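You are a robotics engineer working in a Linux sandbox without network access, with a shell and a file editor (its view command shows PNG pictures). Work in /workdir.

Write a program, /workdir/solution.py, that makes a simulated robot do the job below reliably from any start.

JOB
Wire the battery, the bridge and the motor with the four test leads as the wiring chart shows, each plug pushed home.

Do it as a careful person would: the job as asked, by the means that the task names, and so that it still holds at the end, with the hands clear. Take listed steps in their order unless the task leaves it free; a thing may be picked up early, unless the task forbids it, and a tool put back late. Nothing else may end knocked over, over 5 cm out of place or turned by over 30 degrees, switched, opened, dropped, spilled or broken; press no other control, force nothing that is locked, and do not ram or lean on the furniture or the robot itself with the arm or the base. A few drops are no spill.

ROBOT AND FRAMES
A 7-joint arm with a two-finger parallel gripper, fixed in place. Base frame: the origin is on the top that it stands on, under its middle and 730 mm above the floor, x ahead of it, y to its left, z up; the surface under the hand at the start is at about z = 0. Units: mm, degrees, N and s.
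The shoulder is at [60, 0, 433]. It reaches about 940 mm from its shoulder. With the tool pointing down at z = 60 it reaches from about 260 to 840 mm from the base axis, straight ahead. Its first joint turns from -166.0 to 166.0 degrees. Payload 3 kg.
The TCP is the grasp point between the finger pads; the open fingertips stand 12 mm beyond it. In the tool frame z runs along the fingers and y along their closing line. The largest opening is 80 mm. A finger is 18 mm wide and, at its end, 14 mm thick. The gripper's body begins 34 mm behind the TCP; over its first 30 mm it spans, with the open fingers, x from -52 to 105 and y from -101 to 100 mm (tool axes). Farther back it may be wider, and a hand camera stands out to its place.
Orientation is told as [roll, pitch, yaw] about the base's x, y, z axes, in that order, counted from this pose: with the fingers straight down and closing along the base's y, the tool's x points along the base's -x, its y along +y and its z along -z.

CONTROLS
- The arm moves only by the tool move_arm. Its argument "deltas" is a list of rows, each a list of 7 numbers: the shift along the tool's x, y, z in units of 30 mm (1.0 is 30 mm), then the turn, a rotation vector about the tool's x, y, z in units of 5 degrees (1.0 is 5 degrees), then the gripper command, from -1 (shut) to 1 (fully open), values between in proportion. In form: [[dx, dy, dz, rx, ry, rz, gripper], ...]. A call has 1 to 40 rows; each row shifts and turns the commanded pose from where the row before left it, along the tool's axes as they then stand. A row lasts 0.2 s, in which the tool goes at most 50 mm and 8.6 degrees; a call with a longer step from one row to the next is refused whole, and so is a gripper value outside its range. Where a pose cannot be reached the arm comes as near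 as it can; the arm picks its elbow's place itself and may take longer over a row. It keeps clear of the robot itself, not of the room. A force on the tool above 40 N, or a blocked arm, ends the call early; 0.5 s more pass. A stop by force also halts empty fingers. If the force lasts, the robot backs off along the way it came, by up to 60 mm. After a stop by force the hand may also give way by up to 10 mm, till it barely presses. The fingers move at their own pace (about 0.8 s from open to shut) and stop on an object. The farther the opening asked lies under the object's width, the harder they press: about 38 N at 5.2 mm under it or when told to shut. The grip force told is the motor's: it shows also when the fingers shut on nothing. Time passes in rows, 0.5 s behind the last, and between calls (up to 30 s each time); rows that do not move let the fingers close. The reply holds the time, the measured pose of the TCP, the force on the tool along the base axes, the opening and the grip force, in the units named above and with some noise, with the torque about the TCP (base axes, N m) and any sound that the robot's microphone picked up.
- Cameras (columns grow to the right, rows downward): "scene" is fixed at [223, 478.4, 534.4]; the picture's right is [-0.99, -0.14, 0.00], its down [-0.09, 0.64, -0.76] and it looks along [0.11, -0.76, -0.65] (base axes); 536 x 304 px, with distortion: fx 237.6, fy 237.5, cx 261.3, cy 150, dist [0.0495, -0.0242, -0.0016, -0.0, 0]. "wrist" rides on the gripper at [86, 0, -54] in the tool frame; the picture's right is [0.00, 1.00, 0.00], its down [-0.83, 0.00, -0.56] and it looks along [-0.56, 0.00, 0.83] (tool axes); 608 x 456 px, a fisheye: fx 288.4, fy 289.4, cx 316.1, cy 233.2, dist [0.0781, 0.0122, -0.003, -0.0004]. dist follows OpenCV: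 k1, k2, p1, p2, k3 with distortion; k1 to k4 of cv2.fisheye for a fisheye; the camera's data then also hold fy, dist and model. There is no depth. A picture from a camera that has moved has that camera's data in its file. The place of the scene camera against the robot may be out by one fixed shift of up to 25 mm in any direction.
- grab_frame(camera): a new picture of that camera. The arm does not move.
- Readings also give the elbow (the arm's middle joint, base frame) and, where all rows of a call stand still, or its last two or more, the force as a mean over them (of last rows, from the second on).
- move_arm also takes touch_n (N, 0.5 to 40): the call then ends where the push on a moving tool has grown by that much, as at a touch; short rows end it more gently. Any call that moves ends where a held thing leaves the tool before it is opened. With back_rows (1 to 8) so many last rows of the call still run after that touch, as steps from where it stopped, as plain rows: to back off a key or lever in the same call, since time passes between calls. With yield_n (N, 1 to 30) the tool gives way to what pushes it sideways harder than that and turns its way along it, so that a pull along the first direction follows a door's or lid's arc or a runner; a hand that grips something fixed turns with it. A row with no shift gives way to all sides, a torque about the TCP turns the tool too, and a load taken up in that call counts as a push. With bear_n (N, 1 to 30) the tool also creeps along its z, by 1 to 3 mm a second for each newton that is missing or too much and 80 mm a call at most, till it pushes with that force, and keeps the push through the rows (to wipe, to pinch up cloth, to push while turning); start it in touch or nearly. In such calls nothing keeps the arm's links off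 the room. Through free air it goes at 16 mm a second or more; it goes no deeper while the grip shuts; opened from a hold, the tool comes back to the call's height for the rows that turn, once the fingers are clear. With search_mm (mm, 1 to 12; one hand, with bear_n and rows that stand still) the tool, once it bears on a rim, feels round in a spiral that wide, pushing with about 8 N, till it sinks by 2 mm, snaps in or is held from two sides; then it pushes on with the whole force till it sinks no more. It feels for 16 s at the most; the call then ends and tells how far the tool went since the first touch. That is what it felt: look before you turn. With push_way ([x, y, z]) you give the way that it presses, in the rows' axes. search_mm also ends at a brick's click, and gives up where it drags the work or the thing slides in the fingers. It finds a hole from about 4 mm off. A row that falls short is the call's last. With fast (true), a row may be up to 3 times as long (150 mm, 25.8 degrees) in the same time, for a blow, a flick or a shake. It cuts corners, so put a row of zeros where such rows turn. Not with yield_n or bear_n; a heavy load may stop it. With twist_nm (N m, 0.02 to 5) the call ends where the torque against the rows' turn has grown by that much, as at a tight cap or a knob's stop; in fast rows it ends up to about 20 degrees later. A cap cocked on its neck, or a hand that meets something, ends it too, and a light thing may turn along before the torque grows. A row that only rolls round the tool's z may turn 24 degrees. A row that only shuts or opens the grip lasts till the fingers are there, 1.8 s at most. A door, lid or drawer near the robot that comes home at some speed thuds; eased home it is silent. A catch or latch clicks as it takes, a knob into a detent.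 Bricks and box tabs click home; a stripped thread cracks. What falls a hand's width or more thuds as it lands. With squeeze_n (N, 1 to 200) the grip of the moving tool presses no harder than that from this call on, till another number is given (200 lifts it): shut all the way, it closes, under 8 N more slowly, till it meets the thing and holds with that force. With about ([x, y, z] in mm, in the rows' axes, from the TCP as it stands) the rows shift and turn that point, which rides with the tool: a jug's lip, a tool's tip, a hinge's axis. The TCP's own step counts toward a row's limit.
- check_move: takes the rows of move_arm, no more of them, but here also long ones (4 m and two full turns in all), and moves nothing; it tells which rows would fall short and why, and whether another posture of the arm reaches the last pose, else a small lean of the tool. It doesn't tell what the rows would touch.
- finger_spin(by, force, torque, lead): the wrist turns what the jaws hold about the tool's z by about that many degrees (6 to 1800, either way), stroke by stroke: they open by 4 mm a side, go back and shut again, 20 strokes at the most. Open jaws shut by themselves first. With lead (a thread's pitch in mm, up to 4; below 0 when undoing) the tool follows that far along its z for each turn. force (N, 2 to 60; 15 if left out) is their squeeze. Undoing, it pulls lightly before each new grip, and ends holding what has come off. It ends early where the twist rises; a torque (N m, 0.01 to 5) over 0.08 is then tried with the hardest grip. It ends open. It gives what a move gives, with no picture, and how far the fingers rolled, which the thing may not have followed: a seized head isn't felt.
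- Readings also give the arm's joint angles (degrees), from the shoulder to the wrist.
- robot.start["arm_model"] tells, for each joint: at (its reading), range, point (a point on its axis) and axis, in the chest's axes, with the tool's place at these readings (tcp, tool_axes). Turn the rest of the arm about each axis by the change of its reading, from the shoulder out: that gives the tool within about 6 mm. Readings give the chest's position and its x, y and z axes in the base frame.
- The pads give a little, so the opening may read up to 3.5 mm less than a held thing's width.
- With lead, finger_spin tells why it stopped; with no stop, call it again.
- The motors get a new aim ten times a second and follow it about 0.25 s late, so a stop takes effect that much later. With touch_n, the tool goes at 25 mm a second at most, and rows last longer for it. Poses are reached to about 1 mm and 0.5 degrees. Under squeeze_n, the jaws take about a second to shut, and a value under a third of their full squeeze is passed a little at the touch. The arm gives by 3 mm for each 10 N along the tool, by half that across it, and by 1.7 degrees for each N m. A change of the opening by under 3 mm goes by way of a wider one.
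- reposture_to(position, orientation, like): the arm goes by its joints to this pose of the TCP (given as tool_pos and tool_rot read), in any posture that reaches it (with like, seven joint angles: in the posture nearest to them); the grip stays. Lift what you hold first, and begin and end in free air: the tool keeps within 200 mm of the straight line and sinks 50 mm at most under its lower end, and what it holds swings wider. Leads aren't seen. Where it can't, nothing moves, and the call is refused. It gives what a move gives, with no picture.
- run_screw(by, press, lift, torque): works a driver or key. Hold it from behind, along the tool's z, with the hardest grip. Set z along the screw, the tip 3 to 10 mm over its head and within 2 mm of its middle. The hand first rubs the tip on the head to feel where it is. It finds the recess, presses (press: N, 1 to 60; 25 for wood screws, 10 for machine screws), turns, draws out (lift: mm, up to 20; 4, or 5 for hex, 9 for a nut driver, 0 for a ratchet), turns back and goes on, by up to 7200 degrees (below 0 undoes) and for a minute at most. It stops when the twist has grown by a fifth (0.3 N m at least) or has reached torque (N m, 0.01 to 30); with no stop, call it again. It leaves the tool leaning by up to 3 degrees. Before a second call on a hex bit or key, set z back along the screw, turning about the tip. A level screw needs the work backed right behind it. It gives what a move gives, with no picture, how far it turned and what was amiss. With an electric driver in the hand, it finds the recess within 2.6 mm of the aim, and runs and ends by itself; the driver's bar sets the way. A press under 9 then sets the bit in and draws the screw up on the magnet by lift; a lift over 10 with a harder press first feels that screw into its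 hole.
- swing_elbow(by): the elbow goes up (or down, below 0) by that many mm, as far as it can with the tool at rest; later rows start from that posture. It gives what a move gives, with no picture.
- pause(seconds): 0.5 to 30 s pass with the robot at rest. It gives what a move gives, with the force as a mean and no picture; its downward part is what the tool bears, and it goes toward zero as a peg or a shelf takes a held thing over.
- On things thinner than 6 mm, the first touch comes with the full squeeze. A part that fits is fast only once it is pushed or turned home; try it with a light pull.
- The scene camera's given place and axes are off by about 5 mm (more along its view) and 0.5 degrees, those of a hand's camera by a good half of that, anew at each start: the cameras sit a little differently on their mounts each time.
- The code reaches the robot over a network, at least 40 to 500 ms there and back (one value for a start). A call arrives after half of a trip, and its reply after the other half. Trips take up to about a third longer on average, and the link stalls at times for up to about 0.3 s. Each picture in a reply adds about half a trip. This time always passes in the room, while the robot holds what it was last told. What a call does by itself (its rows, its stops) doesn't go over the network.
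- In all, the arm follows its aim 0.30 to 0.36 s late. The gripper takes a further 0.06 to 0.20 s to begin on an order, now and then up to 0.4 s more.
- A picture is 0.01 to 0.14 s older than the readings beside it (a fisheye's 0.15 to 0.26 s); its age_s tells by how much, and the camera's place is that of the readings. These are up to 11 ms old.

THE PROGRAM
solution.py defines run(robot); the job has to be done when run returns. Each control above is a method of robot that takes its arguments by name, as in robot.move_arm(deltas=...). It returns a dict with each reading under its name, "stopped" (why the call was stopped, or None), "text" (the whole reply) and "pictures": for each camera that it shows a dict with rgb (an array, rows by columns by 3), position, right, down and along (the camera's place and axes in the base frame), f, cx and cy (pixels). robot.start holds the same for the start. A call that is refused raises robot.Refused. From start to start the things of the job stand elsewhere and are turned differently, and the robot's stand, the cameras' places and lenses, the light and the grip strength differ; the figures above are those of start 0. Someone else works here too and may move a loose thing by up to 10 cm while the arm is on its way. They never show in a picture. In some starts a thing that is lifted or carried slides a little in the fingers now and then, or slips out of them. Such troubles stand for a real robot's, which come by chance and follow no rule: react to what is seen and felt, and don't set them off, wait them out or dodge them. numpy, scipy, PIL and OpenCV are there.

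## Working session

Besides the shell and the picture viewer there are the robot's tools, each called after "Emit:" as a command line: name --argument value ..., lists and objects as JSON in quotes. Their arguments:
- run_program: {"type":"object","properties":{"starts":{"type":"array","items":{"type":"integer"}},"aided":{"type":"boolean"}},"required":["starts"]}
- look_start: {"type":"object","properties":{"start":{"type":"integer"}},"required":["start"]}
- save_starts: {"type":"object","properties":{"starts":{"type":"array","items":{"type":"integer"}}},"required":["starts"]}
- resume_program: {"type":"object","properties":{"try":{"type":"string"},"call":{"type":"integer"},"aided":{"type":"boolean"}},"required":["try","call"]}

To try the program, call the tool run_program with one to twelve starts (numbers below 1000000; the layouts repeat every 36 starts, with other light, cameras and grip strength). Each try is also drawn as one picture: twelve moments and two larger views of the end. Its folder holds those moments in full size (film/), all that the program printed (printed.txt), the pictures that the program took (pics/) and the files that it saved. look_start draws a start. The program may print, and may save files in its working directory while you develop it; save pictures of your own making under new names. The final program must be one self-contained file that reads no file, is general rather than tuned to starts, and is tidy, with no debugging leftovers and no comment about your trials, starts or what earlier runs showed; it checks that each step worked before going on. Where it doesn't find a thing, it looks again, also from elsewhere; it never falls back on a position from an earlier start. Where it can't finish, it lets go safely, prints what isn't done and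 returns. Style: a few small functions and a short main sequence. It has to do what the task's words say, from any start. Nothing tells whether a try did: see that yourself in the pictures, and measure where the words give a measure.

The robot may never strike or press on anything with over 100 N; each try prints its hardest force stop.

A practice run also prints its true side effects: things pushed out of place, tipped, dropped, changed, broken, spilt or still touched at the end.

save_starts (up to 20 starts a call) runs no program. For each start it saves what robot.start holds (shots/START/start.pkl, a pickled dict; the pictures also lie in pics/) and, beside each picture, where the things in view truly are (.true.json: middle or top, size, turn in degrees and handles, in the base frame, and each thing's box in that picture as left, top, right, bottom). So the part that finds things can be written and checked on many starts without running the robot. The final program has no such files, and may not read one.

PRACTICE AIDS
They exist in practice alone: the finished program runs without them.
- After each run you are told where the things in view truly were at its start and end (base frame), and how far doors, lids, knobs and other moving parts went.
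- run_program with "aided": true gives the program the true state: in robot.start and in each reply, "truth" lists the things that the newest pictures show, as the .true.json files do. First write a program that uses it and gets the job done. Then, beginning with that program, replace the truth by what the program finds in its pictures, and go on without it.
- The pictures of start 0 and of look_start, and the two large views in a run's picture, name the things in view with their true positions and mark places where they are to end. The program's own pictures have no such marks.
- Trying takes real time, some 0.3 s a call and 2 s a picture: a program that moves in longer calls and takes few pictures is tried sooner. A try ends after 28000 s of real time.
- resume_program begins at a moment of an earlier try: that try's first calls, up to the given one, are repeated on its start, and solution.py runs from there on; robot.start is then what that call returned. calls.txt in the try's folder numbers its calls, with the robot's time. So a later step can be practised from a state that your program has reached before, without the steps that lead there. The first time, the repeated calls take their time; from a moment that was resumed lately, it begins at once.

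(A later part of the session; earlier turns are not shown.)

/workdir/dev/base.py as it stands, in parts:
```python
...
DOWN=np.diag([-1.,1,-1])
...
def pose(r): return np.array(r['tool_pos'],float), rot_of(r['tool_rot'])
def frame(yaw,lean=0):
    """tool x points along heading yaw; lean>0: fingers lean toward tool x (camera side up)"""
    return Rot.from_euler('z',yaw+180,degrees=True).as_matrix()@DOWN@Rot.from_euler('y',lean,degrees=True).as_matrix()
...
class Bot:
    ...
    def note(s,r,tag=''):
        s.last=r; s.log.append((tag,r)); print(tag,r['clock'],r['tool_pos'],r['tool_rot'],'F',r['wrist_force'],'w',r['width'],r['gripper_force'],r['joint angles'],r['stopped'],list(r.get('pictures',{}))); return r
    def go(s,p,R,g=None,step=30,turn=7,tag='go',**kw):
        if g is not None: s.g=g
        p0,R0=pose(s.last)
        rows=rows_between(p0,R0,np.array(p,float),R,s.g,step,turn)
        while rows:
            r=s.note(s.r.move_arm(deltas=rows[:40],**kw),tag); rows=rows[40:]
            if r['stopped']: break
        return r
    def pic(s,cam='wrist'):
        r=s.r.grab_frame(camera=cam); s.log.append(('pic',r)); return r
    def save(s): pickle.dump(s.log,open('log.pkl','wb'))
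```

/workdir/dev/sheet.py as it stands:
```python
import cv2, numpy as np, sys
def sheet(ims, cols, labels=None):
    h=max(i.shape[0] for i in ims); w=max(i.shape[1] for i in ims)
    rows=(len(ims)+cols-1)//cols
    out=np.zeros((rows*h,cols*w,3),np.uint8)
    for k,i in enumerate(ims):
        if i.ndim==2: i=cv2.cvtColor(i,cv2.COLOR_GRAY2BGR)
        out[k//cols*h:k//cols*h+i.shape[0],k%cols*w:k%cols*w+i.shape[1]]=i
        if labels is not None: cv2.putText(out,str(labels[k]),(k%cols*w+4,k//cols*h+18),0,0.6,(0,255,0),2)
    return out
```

```bash
cd /workdir; cut -c1-190 runs/005_start14/printed.txt | head -48; cd dev; python3 -c "
from sheet import *
import glob
f=sorted(glob.glob('../runs/005_start14/pics/*scene.png'))
print(f)
cv2.imwrite('b.png',sheet([cv2.resize(cv2.imread(i),None,fx=1.7,fy=1.7,interpolation=cv2.INTER_CUBIC) for i in f[1:5]],2))
"
```

```text
go 2.0 [401.0, 150.8, 348.2] [0.1, -0.1, 0.1] F [0.3, 0.7, -0.1] w 0.1 24.3 [29.2, -24.1, -5.5, 156.8, -3.0, 47.1, 26.1] None []
go 6.6 [226.4, -291.1, 263.5] [0.0, 0.0, 123.9] F [0.3, 1.0, -0.6] w 0.1 24.1 [7.9, -62.1, -79.3, 161.0, -70.5, 67.1, -136.3] None []
pause 7.9 [226.5, -290.9, 263.5] [0.2, 0.0, 123.8] F [0.4, 0.5, 0.4] w 0.1 24.6 [7.9, -61.9, -79.2, 161.1, -70.6, 67.1, -136.1] None []
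pause 9.2 [226.5, -290.9, 263.5] [0.2, 0.0, 123.8] F [-0.1, 0.8, -0.1] w 0.1 23.9 [7.9, -61.9, -79.2, 161.1, -70.6, 67.1, -136.1] None []
pause 10.6 [226.5, -290.9, 263.5] [0.2, 0.0, 123.8] F [-0.8, 1.1, -0.3] w 0.1 23.9 [7.9, -61.9, -79.2, 161.1, -70.6, 67.1, -136.1] None []
go 12.2 [230.7, -290.0, 259.0] [0.2, 0.0, 123.8] F [-0.6, -0.7, 0.5] w 0.1 24.2 [9.2, -61.3, -80.2, 160.9, -71.2, 66.3, -135.2] None []
go 13.3 [230.7, -290.1, 261.1] [-0.3, 0.0, 124.3] F [-0.8, -0.1, 1.1] w 0.1 24.3 [8.8, -61.8, -80.0, 160.8, -70.7, 66.5, -136.2] None []
zero 14.5 [230.7, -290.0, 261.0] [-0.2, -0.1, 124.3] F [0.2, -0.5, -0.5] w 0.1 24.3 [8.8, -61.8, -80.0, 160.8, -70.7, 66.5, -136.2] None []
zero 15.7 [230.7, -290.1, 261.1] [-0.3, -0.1, 124.3] F [-0.2, 0.5, -0.1] w 0.1 24.2 [8.8, -61.8, -80.0, 160.8, -70.7, 66.5, -136.2] None []
zero 16.8 [230.7, -290.0, 261.1] [-0.3, -0.1, 124.3] F [1.2, -0.1, 1.1] w 0.1 23.9 [8.8, -61.8, -80.0, 160.8, -70.7, 66.5, -136.2] None []
1mm 18.0 [230.5, -290.1, 259.9] [-0.3, -0.1, 124.3] F [0.2, 0.5, -0.1] w 0.1 23.8 [8.9, -61.7, -80.2, 160.8, -70.8, 66.4, -136.1] None []
1mm 19.1 [231.1, -290.8, 258.6] [-0.2, -0.1, 124.3] F [0.0, -0.1, 0.4] w 0.1 24.1 [9.3, -61.5, -80.5, 160.6, -71.0, 66.2, -136.0] None []
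1mm 20.3 [230.4, -290.1, 257.4] [-0.3, -0.1, 124.3] F [-0.7, 0.0, 0.6] w 0.1 24.4 [9.1, -61.5, -80.7, 160.8, -71.2, 66.1, -136.0] None []
-.3mm 21.5 [231.2, -290.8, 257.5] [-0.3, -0.1, 124.3] F [0.6, 0.2, 0.2] w 0.1 24.0 [9.4, -61.4, -80.8, 160.6, -71.2, 66.0, -136.0] None []
-.3mm 22.6 [230.4, -290.1, 257.5] [-0.3, -0.1, 124.3] F [-0.7, -0.5, -0.4] w 0.1 24.3 [9.1, -61.5, -80.7, 160.8, -71.2, 66.0, -136.0] None []
-.3mm 23.8 [230.6, -290.2, 258.7] [-0.3, -0.1, 124.3] F [-0.1, -0.4, 0.2] w 0.1 24.0 [9.0, -61.5, -80.5, 160.8, -71.0, 66.1, -136.1] None []
go 27.9 [229.7, -288.7, 259.2] [-0.1, 42.7, 124.2] F [0.1, 0.0, -0.4] w 0.1 23.9 [-11.2, -33.2, -72.1, 168.6, -151.8, 17.7, -65.1] None []
go 32.5 [230.0, -291.5, 261.2] [0.1, 0.2, 33.7] F [0.1, -0.5, -0.2] w 40.1 0.0 [-19.8, -22.7, -47.0, 165.6, -30.6, 34.3, -72.2] None []
go 36.9 [480.0, -18.7, 200.5] [0.2, 0.1, 135.0] F [0.0, 0.0, 0.2] w 20.1 0.2 [33.2, 8.2, -33.3, 152.2, 11.9, 21.3, -145.9] None []
go 39.3 [480.4, -21.3, 199.2] [-0.2, 0.3, -179.9] F [1.0, 0.0, 0.0] w 20.1 0.1 [24.1, 7.8, -25.2, 152.4, 10.1, 20.5, -190.4] None []
go 41.2 [479.5, -20.0, 49.4] [0.0, -0.1, -180.0] F [0.2, 0.2, 0.1] w 20.1 0.1 [-1.3, 35.8, 0.0, 144.4, 6.7, -0.2, -188.0] None []
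touch0 45.0 [477.5, -21.1, 12.4] [-0.1, 0.0, -180.0] F [0.2, 0.4, 0.4] w 20.1 0.0 [-2.5, 42.9, 0.6, 141.2, 5.4, -4.1, -187.4] stopped in row 15: the force on the tool passed its limit at 40 
[-0.01, -0.01, 0.01]
go 46.3 [480.5, -19.3, 50.4] [-0.1, 0.0, -180.0] F [-0.2, 0.4, 0.2] w 20.1 0.0 [-1.9, 35.7, 0.1, 144.4, 4.5, -0.2, -186.3] None []
go 50.6 [480.3, -19.1, 50.7] [0.2, 30.0, 179.9] F [0.6, 0.2, 0.1] w 20.1 0.0 [-76.7, 63.3, 48.6, 140.9, -150.5, 37.4, -83.9] None []
touch30 54.3 [479.4, -20.4, 15.3] [0.1, 29.9, 179.9] F [0.5, -0.1, 0.9] w 20.1 0.0 [-74.8, 68.6, 45.0, 137.2, -154.8, 38.5, -83.4] stopped in row 14: the force on the tool changed by as much
[0.03, 0.0, 0.01]
go 55.7 [480.0, -21.2, 50.0] [0.1, 29.9, -179.6] F [-0.1, -0.5, -0.9] w 20.1 0.0 [-76.1, 62.7, 48.1, 140.5, -150.7, 36.4, -83.7] None []
go 57.1 [480.6, -19.8, 49.9] [0.0, 38.2, 180.0] F [0.4, 0.8, 0.1] w 20.1 0.1 [-92.0, 79.6, 50.6, 143.7, -163.6, 45.4, -94.8] None []
touch40 60.1 [485.2, -19.3, 37.6] [-0.7, 38.0, 179.6] F [-0.6, -0.7, -0.2] w 20.1 0.0 [-99.7, 91.2, 49.4, 142.5, -163.9, 48.1, -107.9] None []
[0.02, 0.03, -0.01]
go 61.3 [483.5, -20.3, 45.4] [-0.2, 38.3, -179.5] F [0.2, 0.3, 0.1] w 20.1 0.1 [-107.7, 98.6, 48.6, 144.3, -163.9, 50.9, -119.0] None []
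go 62.5 [484.4, -21.3, 46.4] [-0.2, 38.3, -179.6] F [-0.1, 0.5, -0.2] w 20.1 0.0 [-107.7, 98.5, 48.8, 144.3, -163.6, 50.9, -118.9] None []
touch45 64.0 [485.8, -22.6, 41.2] [-1.2, 38.3, 179.8] F [-1.0, 0.8, -0.7] w 20.1 0.0 [-107.5, 98.8, 48.5, 143.2, -163.6, 49.6, -118.8] None []
[0.02, 0.01, -0.02]
go 65.7 [485.8, -22.5, 42.1] [-1.1, 38.3, 179.8] F [-0.5, 0.5, -0.4] w 20.1 0.1 [-107.5, 98.7, 48.6, 143.3, -163.5, 49.7, -118.8] None []
go 66.8 [486.1, -23.0, 44.0] [-1.1, 38.3, 179.8] F [0.0, 0.4, 0.5] w 20.1 0.0 [-107.5, 98.5, 48.8, 143.4, -163.2, 49.7, -118.8] None []
touch50 68.2 [487.6, -23.4, 43.0] [-1.1, 39.0, -179.7] F [0.1, -0.6, -0.6] w 20.1 0.1 [-107.4, 98.6, 48.6, 142.9, -164.0, 48.7, -118.9] None []
[-0.02, -0.01, -0.03]
go 69.3 [487.5, -23.5, 43.8] [-1.1, 39.0, -179.7] F [0.0, 0.1, 0.6] w 20.1 0.0 [-107.4, 98.5, 48.7, 143.0, -163.9, 48.7, -118.8] None []
go 70.5 [488.2, -24.1, 44.7] [-1.6, 39.4, -180.0] F [-0.4, -0.4, 0.2] w 20.1 0.0 [-107.6, 98.6, 48.7, 142.9, -164.0, 48.1, -118.8] None []
touch55 71.8 [488.9, -24.7, 43.7] [-1.6, 39.4, -180.0] F [-0.4, 1.0, -0.3] w 20.1 0.1 [-107.5, 98.6, 48.7, 142.6, -164.0, 47.9, -118.8] None []
[0.01, -0.02, -0.05]
go 73.5 [488.9, -25.1, 44.8] [-2.0, 39.7, -179.7] F [-0.2, -0.1, -0.4] w 20.1 0.0 [-107.7, 98.4, 48.6, 142.5, -164.0, 46.9, -119.0] None []
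go 74.7 [489.6, -25.8, 45.8] [-2.0, 39.7, -179.8] F [-0.5, 0.6, 0.4] w 20.1 0.1 [-107.6, 98.4, 48.8, 142.5, -163.7, 46.8, -119.1] None []
touch60 76.0 [490.2, -26.4, 44.8] [-2.5, 40.1, 179.9] F [-0.2, 0.3, -0.7] w 20.1 0.1 [-107.8, 98.6, 48.6, 142.1, -164.1, 46.1, -118.9] None []
[0.0, 0.01, 0.0]
go 77.2 [490.2, -26.6, 45.4] [-2.5, 40.1, 179.9] F [0.1, -0.6, -0.3] w 20.1 0.1 [-107.8, 98.4, 48.7, 142.2, -164.0, 46.1, -118.9] None []
['../runs/005_start14/pics/000_scene.png', '../runs/005_start14/pics/007_scene.png', '../runs/005_start14/pics/023_scene.png', '../runs/005_start14/pics/025_scene.png', '../runs/005_start14/pics/044_scene.png', '../runs/005_start14/pics/052_scene.png', '../runs/005_start14/pics/073_scene.png']
```

View /workdir/dev/b.png

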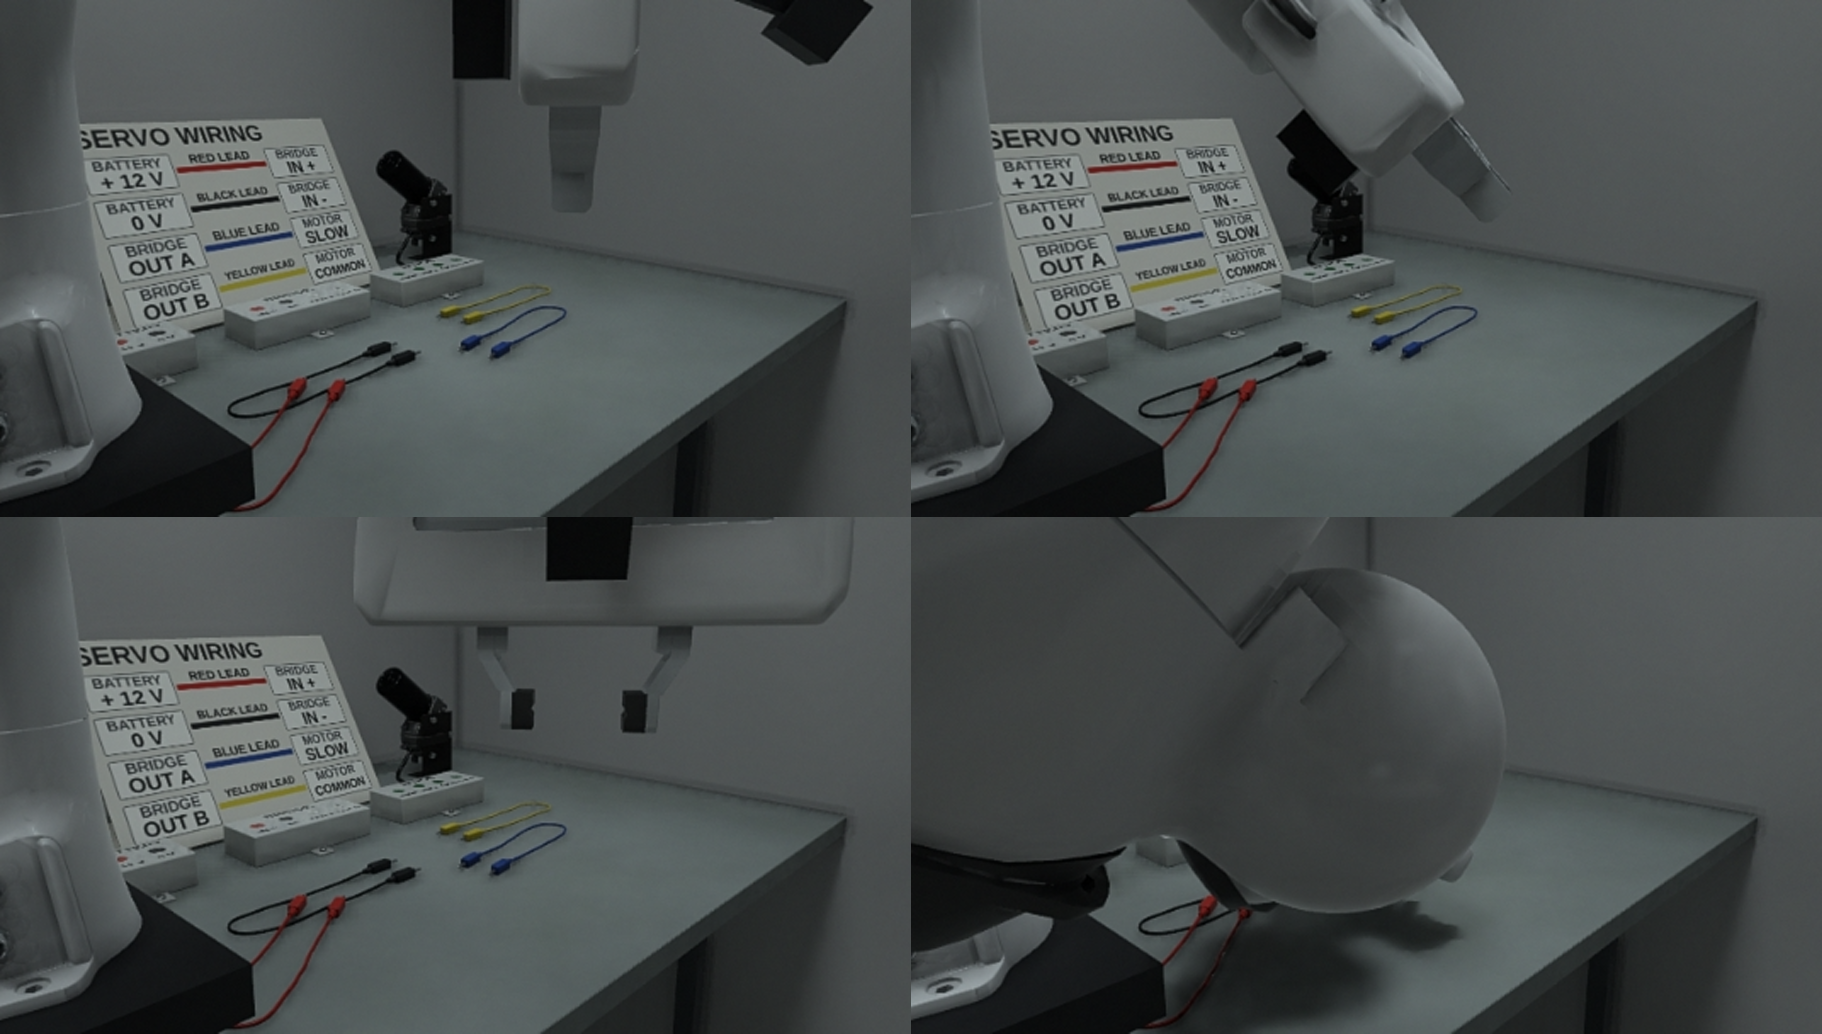

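```bash
cd /workdir/dev; cat > kin.py <<'E'
import numpy as np, pickle
from base import *
class Arm:
    def __init__(s,start):
        m=start['arm_model']; s.q0=np.array(m['at']); s.lo,s.hi=np.array(m['range']).T
        C=np.array(start['chest axes']).T; c=np.array(start['chest position'])
        s.pt=np.array(m['point'])@C.T+c; s.ax=np.array(m['axis'])@C.T; s.ax/=np.linalg.norm(s.ax,axis=1)[:,None]
        s.tcp=C@m['tcp']+c; s.R=C@np.array(m['tool_axes']).T
    def fk(s,q):
        q=np.atleast_2d(q); n=len(q); R=np.tile(np.eye(3),(n,1,1)); t=np.zeros((n,3)); P=[];A=[]
        for j in range(7):
            p=R@s.pt[j]+t; P.append(p); A.append(R@s.ax[j])
            R=R@Rot.from_rotvec(np.outer(q[:,j]-s.q0[j],s.ax[j]),degrees=True).as_matrix(); t=p-R@s.pt[j]
        return R@s.tcp+t,R@s.R,np.stack(P,1),np.stack(A,1)
    def ik(s,p,R,q,it=40,margin=0):
        q=np.array(np.atleast_2d(q),float)
        for _ in range(it):
            tp,tR,P,A=s.fk(q)
            e=np.c_[(p-tp)/300,Rot.from_matrix(R@tR.transpose(0,2,1)).as_rotvec()]
            J=np.concatenate([np.cross(A,tp[:,None]-P)/300,A],2).transpose(0,2,1)
            dq=(J.transpose(0,2,1)@np.linalg.solve(J@J.transpose(0,2,1)+1e-3*np.eye(6),e[...,None]))[...,0]
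            dq*=np.minimum(1,0.4/np.abs(dq).max(1,keepdims=True).clip(1e-9))
            q=np.clip(q+np.degrees(dq),s.lo+margin,s.hi-margin)
        return q,np.linalg.norm(e,axis=1)*300
if __name__=='__main__':
    st=pickle.load(open('../shots/14/start.pkl','rb')); a=Arm(st)
    for tag,r in pickle.load(open('../runs/005_start14/log.pkl','rb'))[::12]:
        if 'tool_pos' in r: print(np.round(a.fk(r['joint angles'])[0][0]-r['tool_pos'],1))
    rng=np.random.default_rng(0)
    for z,lean in [(15,45),(15,30),(60,-45),(60,60)]:
        print('z',z,'lean',lean,' best elbow height (cm) by finger azimuth rel. radial')
        azs=range(-180,180,15); print('    ',' '.join(f'{x:4d}' for x in azs))
        for r in [250,300,350,400,450,500,600,700,800,850]:
            row=[]
            for az in azs:
                R=frame(az if lean>0 else az+180,lean)
                q=np.c_[rng.uniform(-60,60,60),rng.uniform(0,60,60),rng.uniform(-60,60,60),rng.uniform(90,160,60),rng.uniform(-150,150,60),rng.uniform(-20,90,60),rng.uniform(-200,110,60)]
                q,e=a.ik(np.array([60+r,0,z]),R,q,30,4)
                h=a.fk(q)[2][:,3,2]
                row.append(f'{h[e<1].max()/10:4.0f}' if (e<1).any() else '   .')
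            print(f'{r:4d}',' '.join(row))
E
time python3 kin.py
```

```text
[-0.1  0.6 -0.2]
[-0.  -0.4  0.4]
[-0.1 -0.6  0. ]
[-0.  -0.7 -0.5]
[-0.3  0.7 -0.1]
[-0.4  0.2 -0.3]
z 15 lean 45  best elbow height (cm) by finger azimuth rel. radial
     -180 -165 -150 -135 -120 -105  -90  -75  -60  -45  -30  -15    0   15   30   45   60   75   90  105  120  135  150  165
 250   61   61   61   61   61   61   61   61   61   61   60   60   50   60   61   61   61   61   61   61   61   61   61   61
 300   60   60   60   61   61   61   61   61   61   61   61   61    .   61   61   61   61   61   61   61   61   61   60   60
 350   59   59   59   60   60   60   61   61   61   61   62    .    .    .   62   61   61   61   61   60   60   60   59   59
 400   57   57   57   58   59   59   60   60   61   61   61    .    .    .   61   61   61   60   60   59   59   58   57   57
 450   54   55   55   56   57   58   59   59   60   60   60    .    .    .   60   60   60   59   59   58   57   56   55   55
 500   51   51   52   53   55   56   57   58   58   59   59   59    .   59   59   59   58   58   57   56   55   53   52   51
 600   37   39   42   45   48   50   52   54   55   55   55   55    .   55   55   55   55   54   52   50   48   45   42   39
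 700    .    .    .    .    .   38   44   47   49   50   50   49   48   49   50   50   49   47   44   38    .    .    .    .
 800    .    .    .    .    .    .    .    .   36   40   41   39   39   39   41   40   36    .    .    .    .    .    .    .
 850    .    .    .    .    .    .    .    .    .    .    .    .    .    .    .    .    .    .    .    .    .    .    .    .
z 15 lean 30  best elbow height (cm) by finger azimuth rel. radial
     -180 -165 -150 -135 -120 -105  -90  -75  -60  -45  -30  -15    0   15   30   45   60   75   90  105  120  135  150  165
 250   63   63   63   63   63   63   63   63   63   63   63    .    .    .   63   63   63   63   63   63   63   63   63   63
 300   63   63   63   63   63   63   63   63   63   63   63    .    .    .   63   63   63   63   63   63   63   63   63   63
 350   62   62   62   62   62   62   62   62   62   62   63   61    .   62   63   62   62   62   62   62   62   62   62   62
 400   60   60   60   61   61   61   61   61   62   62   62   62   54   62   62   62   62   61   61   61   61   61   60   60
 450   58   58   59   59   59   60   60   60   60   61   61   60   58   60   60   61   60   60   60   60   59   59   59   58
 500   56   56   56   57   58   58   59   59   59   59   59   59   57   59   59   59   59   59   59   58   58   57   56   56
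 600   49   49   50   51   52   53   54   55   55   55   55   54   53   54   55   55   55   55   54   53   52   51   50   49
 700    .    .    .    .   40   44   47   48   49   50   50   49   49   49   50   50   49   48   47   44   40    .    .    .
 800    .    .    .    .    .    .    .    .   36   40   41   41   41   41   41   40   36    .    .    .    .    .    .    .
 850    .    .    .    .    .    .    .    .    .    .    .    .    .    .    .    .    .    .    .    .    .    .    .    .
z 60 lean -45  best elbow height (cm) by finger azimuth rel. radial
     -180 -165 -150 -135 -120 -105  -90  -75  -60  -45  -30  -15    0   15   30   45   60   75   90  105  120  135  150  165
 250   65   65   65   65   66   66   66   66   66   66   66   65    .   66   66   66   66   66   66   66   66   65   65   65
 300   64   64   64   64   65   65   65   66   66   66   66   66    .   66   66   66   66   66   65   65   65   64   64   64
 350   62   62   63   63   64   64   65   65   65   66   66    .    .    .   66   66   65   65   65   64   64   63   63   62
 400   60   60   61   61   62   63   64   64   65   65   65    .    .    .   65   65   65   64   64   63   62   61   61   60
 450   58   58   59   59   60   61   62   63   63   64   64   64    .   64   64   64   63   63   62   61   60   59   59   58
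 500   55   55   56   57   58   59   60   61   62   62   63   63    .   63   63   62   62   61   60   59   58   57   56   55
 600   43   44   46   49   50   50   50   51   51   58   59   59   52   59   59   59   58   57   56   54   51   49   46   44
 700    .    .    .    .    .   39   45   48   49   49   49   53   52   53   53   53   52   51   48   43    .    .    .    .
 800    .    .    .    .    .    .    .    .   42   44   45   44   43   44   45   45   42    .    .    .    .    .    .    .
 850    .    .    .    .    .    .    .    .    .    .   37   37   37   37   37    .    .    .    .    .    .    .    .    .
z 60 lean 60  best elbow height (cm) by finger azimuth rel. radial
     -180 -165 -150 -135 -120 -105  -90  -75  -60  -45  -30  -15    0   15   30   45   60   75   90  105  120  135  150  165
 250   62   62   62   62   63   63   63   63   63   62   61   60   57   60   61   62   63   63   63   63   63   62   62   62
 300   60   60   61   61   62   62   63   63   63   63   63   62   59   62   63   63   63   63   63   62   62   61   61   60
 350   58   58   59   59   60   61   62   62   63   63   63   63    .   63   63   63   63   62   62   61   60   59   59   58
 400   56   56   57   57   59   60   61   62   62   63   63   63   45   63   63   63   62   62   61   60   59   57   57   56
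 450   52   53   54   55   56   58   59   60   61   62   62   63    .   63   62   62   61   60   59   58   56   55   54   53
 500   48   48   50   52   54   56   58   59   60   61   62   62    .   62   62   61   60   59   58   56   54   52   50   48
 600    .    .    .   39   45   49   52   55   56   58   58   59    .   59   58   58   56   55   52   49   45   39    .    .
 700    .    .    .    .    .    .   43   48   51   52   53   54    .   54   53   52   51   48   43    .    .    .    .    .
 800    .    .    .    .    .    .    .    .   40   44   45   45    .   45   45   44   40    .    .    .    .    .    .    .
 850    .    .    .    .    .    .    .    .    .   33   37   36    .   36   37   33    .    .    .    .    .    .    .    .
real	0m50.429s
user	0m50.009s
sys	0m0.272s
```

```bash
cd /workdir/dev; cat > cam.py <<'E'
import numpy as np, cv2, pickle
def project(c,P):
    P=np.asarray(P,float); v=(P-c['position'])@np.array([c['right'],c['down'],c['along']]).T
    k=c['dist']
    if c['model']=='fisheye':
        r=np.hypot(v[...,0],v[...,1])+1e-9; t=np.arctan2(r,v[...,2]); t2=t*t
        s=t*(1+t2*(k[0]+t2*(k[1]+t2*(k[2]+t2*k[3]))))/r
        x,y=v[...,0]*s,v[...,1]*s
    else:
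        x,y=v[...,0]/v[...,2],v[...,1]/v[...,2]; r2=x*x+y*y; s=1+k[0]*r2+k[1]*r2*r2+k[4]*r2**3
        x,y=x*s+2*k[2]*x*y+k[3]*(r2+2*x*x),y*s+k[2]*(r2+2*y*y)+2*k[3]*x*y
    return np.stack([x*c['f']+c['cx'],y*c['fy']+c['cy']],-1)
def ray(c,uv):
    uv=np.asarray(uv,float).reshape(-1,1,2); K=np.array([[c['f'],0,c['cx']],[0,c['fy'],c['cy']],[0,0,1]])
    n=(cv2.fisheye.undistortPoints(uv,K,np.array(c['dist'])) if c['model']=='fisheye' else cv2.undistortPoints(uv,K,np.array(c['dist'])))[:,0]
    d=np.c_[n,np.ones(len(n))]@np.array([c['right'],c['down'],c['along']]); return d/np.linalg.norm(d,axis=1)[:,None]
def ortho(c,o,ex,ey,w,h,res):
    u,v=np.meshgrid(np.arange(int(w/res))*res,np.arange(int(h/res))*res)
    uv=project(c,np.array(o)+u[...,None]*np.array(ex)+v[...,None]*np.array(ey)).astype(np.float32)
    return cv2.remap(c['rgb'],uv[...,0],uv[...,1],cv2.INTER_CUBIC)
def pics(run,cam='wrist'):
    return [r['pictures'][cam] for t,r in pickle.load(open(f'/workdir/runs/{run}/log.pkl','rb')) if cam in r.get('pictures',{})]
def grid(im,o,res,sx,sy,step=20):
    im=im.copy()
    for x in range(0,int(im.shape[1]*res),step):
        cv2.line(im,(int(x/res),0),(int(x/res),8),(0,255,0)); cv2.putText(im,f'{o[0]+sx*x:.0f}',(int(x/res),20),0,0.35,(0,255,0))
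    for y in range(0,int(im.shape[0]*res),step):
        cv2.line(im,(0,int(y/res)),(8,int(y/res)),(0,255,0)); cv2.putText(im,f'{o[1]+sy*y:.0f}',(10,int(y/res)+4),0,0.35,(0,255,0))
    return im
E
python3 -c "
from cam import *
from sheet import *
from base import *
P=pics('004_start9')
a=[grid(ortho(P[i],[180,300,40],[1,0,0],[0,-1,0],660,160,0.5),[180,300],0.5,1,-1) for i in (2,6)]
b=grid(ortho(P[4],[400,80,6],[1,0,0],[0,-1,0],198,90,0.15),[400,80],0.15,1,-1,10)
im=np.vstack(a+[b]); cv2.imwrite('a.png',(255*(im[...,::-1]/255)**0.7).astype(np.uint8))
L=pickle.load(open('../runs/005_start14/log.pkl','rb'))
ims=[]
for i,(t,r) in enumerate(L):
    if t=='pic' and len(ims)<3:
        p,R=pose(L[i-1][1]); c=r['pictures']['scene']
        ax=R[:,0] if len(ims)<2 else R[:,1]
        ims.append(grid(ortho(c,p-80*ax-100*R[:,2],ax,R[:,2],200,130,0.33),[-80,-100],0.33,1,1,10))
cv2.imwrite('b.png',(255*(sheet(ims,3)[...,::-1]/255)**0.6).astype(np.uint8))
"
```

```text
(no output)
```

View /workdir/dev/a.png

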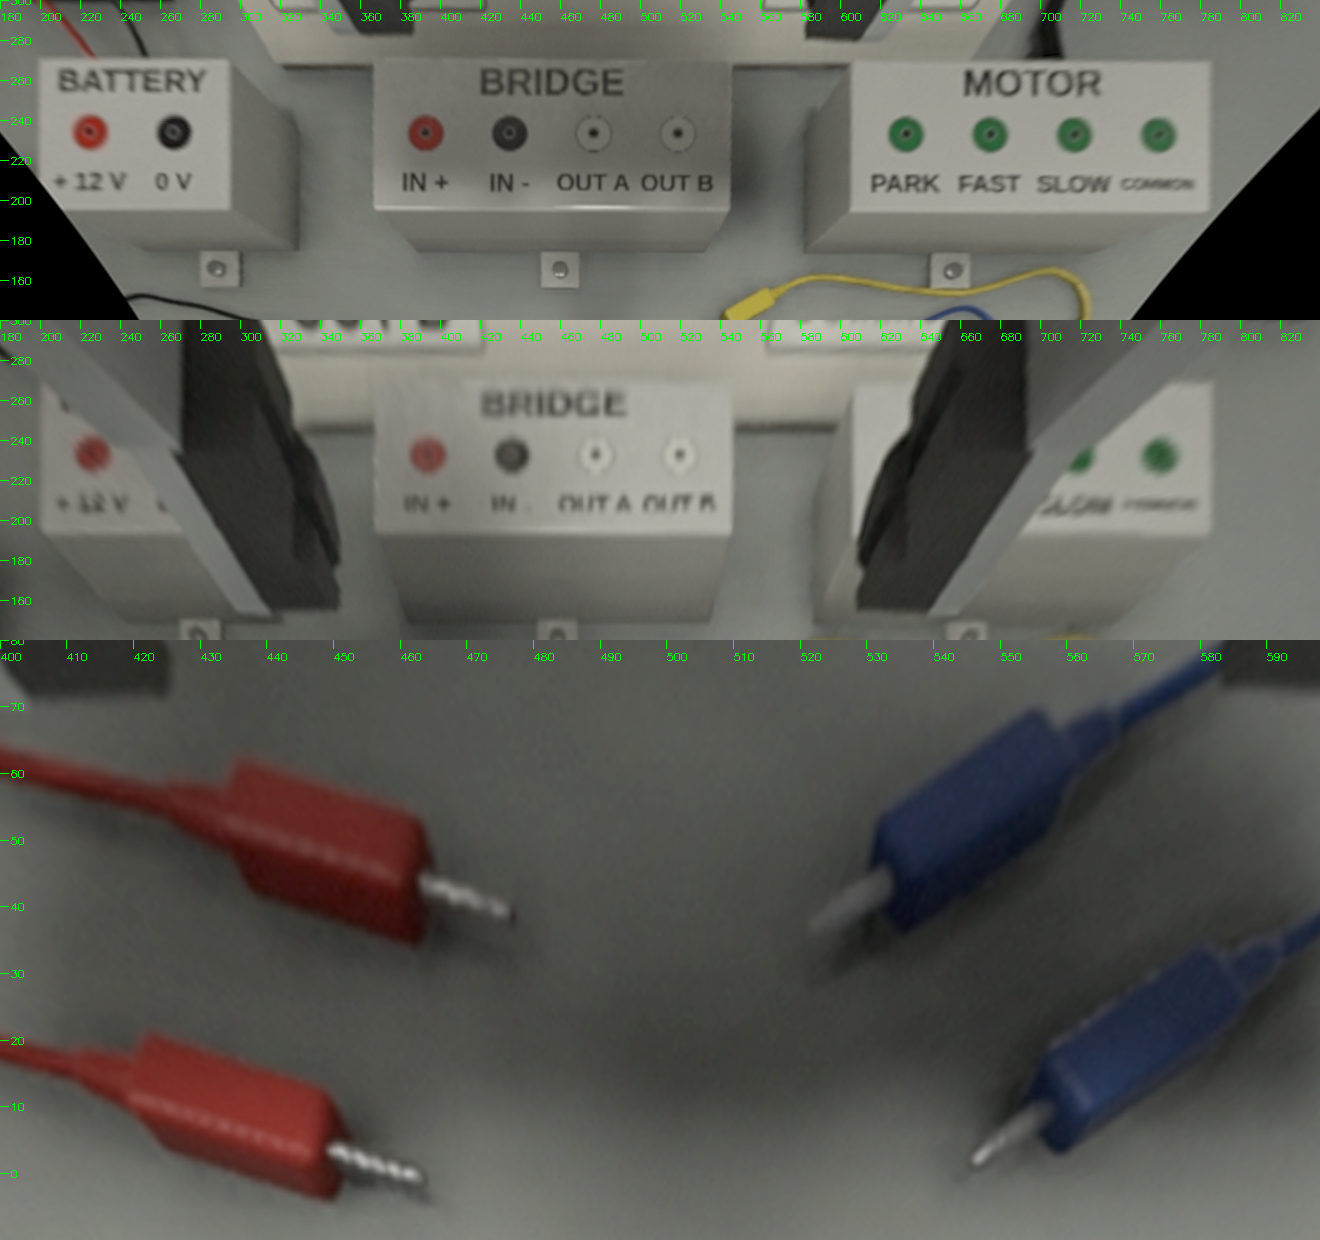

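View /workdir/dev/b.png

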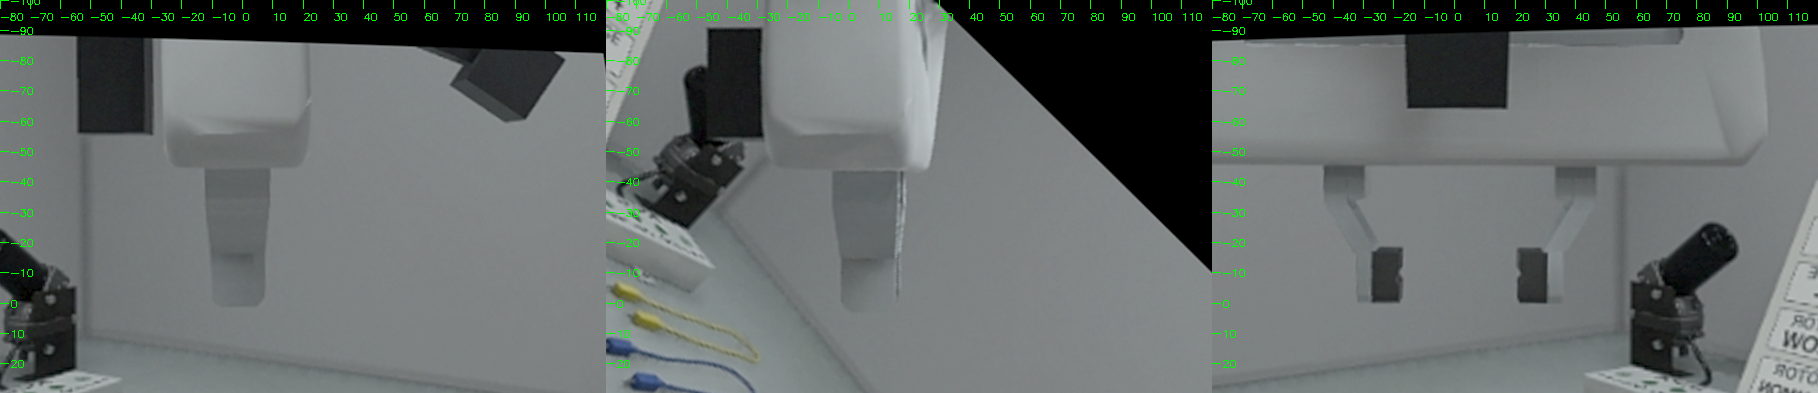

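```bash
cd /workdir; cat dev/base.py > solution.py; sed -n '/^class Arm/,/^if __name__/p' dev/kin.py | head -n -1 >> solution.py; cat >> solution.py <<'E'
def rpy(R): return [float(v) for v in Rot.from_matrix(R@DOWN).as_euler('xyz',degrees=True)]
def run(robot):
    b=Bot(robot); a=Arm(robot.start)
    p,R=pose(robot.start); az=np.degrees(np.arctan2(p[1],p[0]-60))
    b.go([p[0],p[1],400],R)
    for d in (0,-35 if az>20 else 35):
        t=np.radians(az+d); P=np.array([60+500*np.cos(t),500*np.sin(t),400]); R=frame(az+d-90,20)
        q,e=a.ik(P,R,[az+d,0,0,130,0,50,-90]); print(q.round(1),e)
        r=b.note(robot.reposture_to(position=[float(v) for v in P],orientation=rpy(R),like=[float(v) for v in q[0]]),'rep'); 
        b.pic()
    print(r['text'])
    b.save()
E
```

```text
(no output)
```

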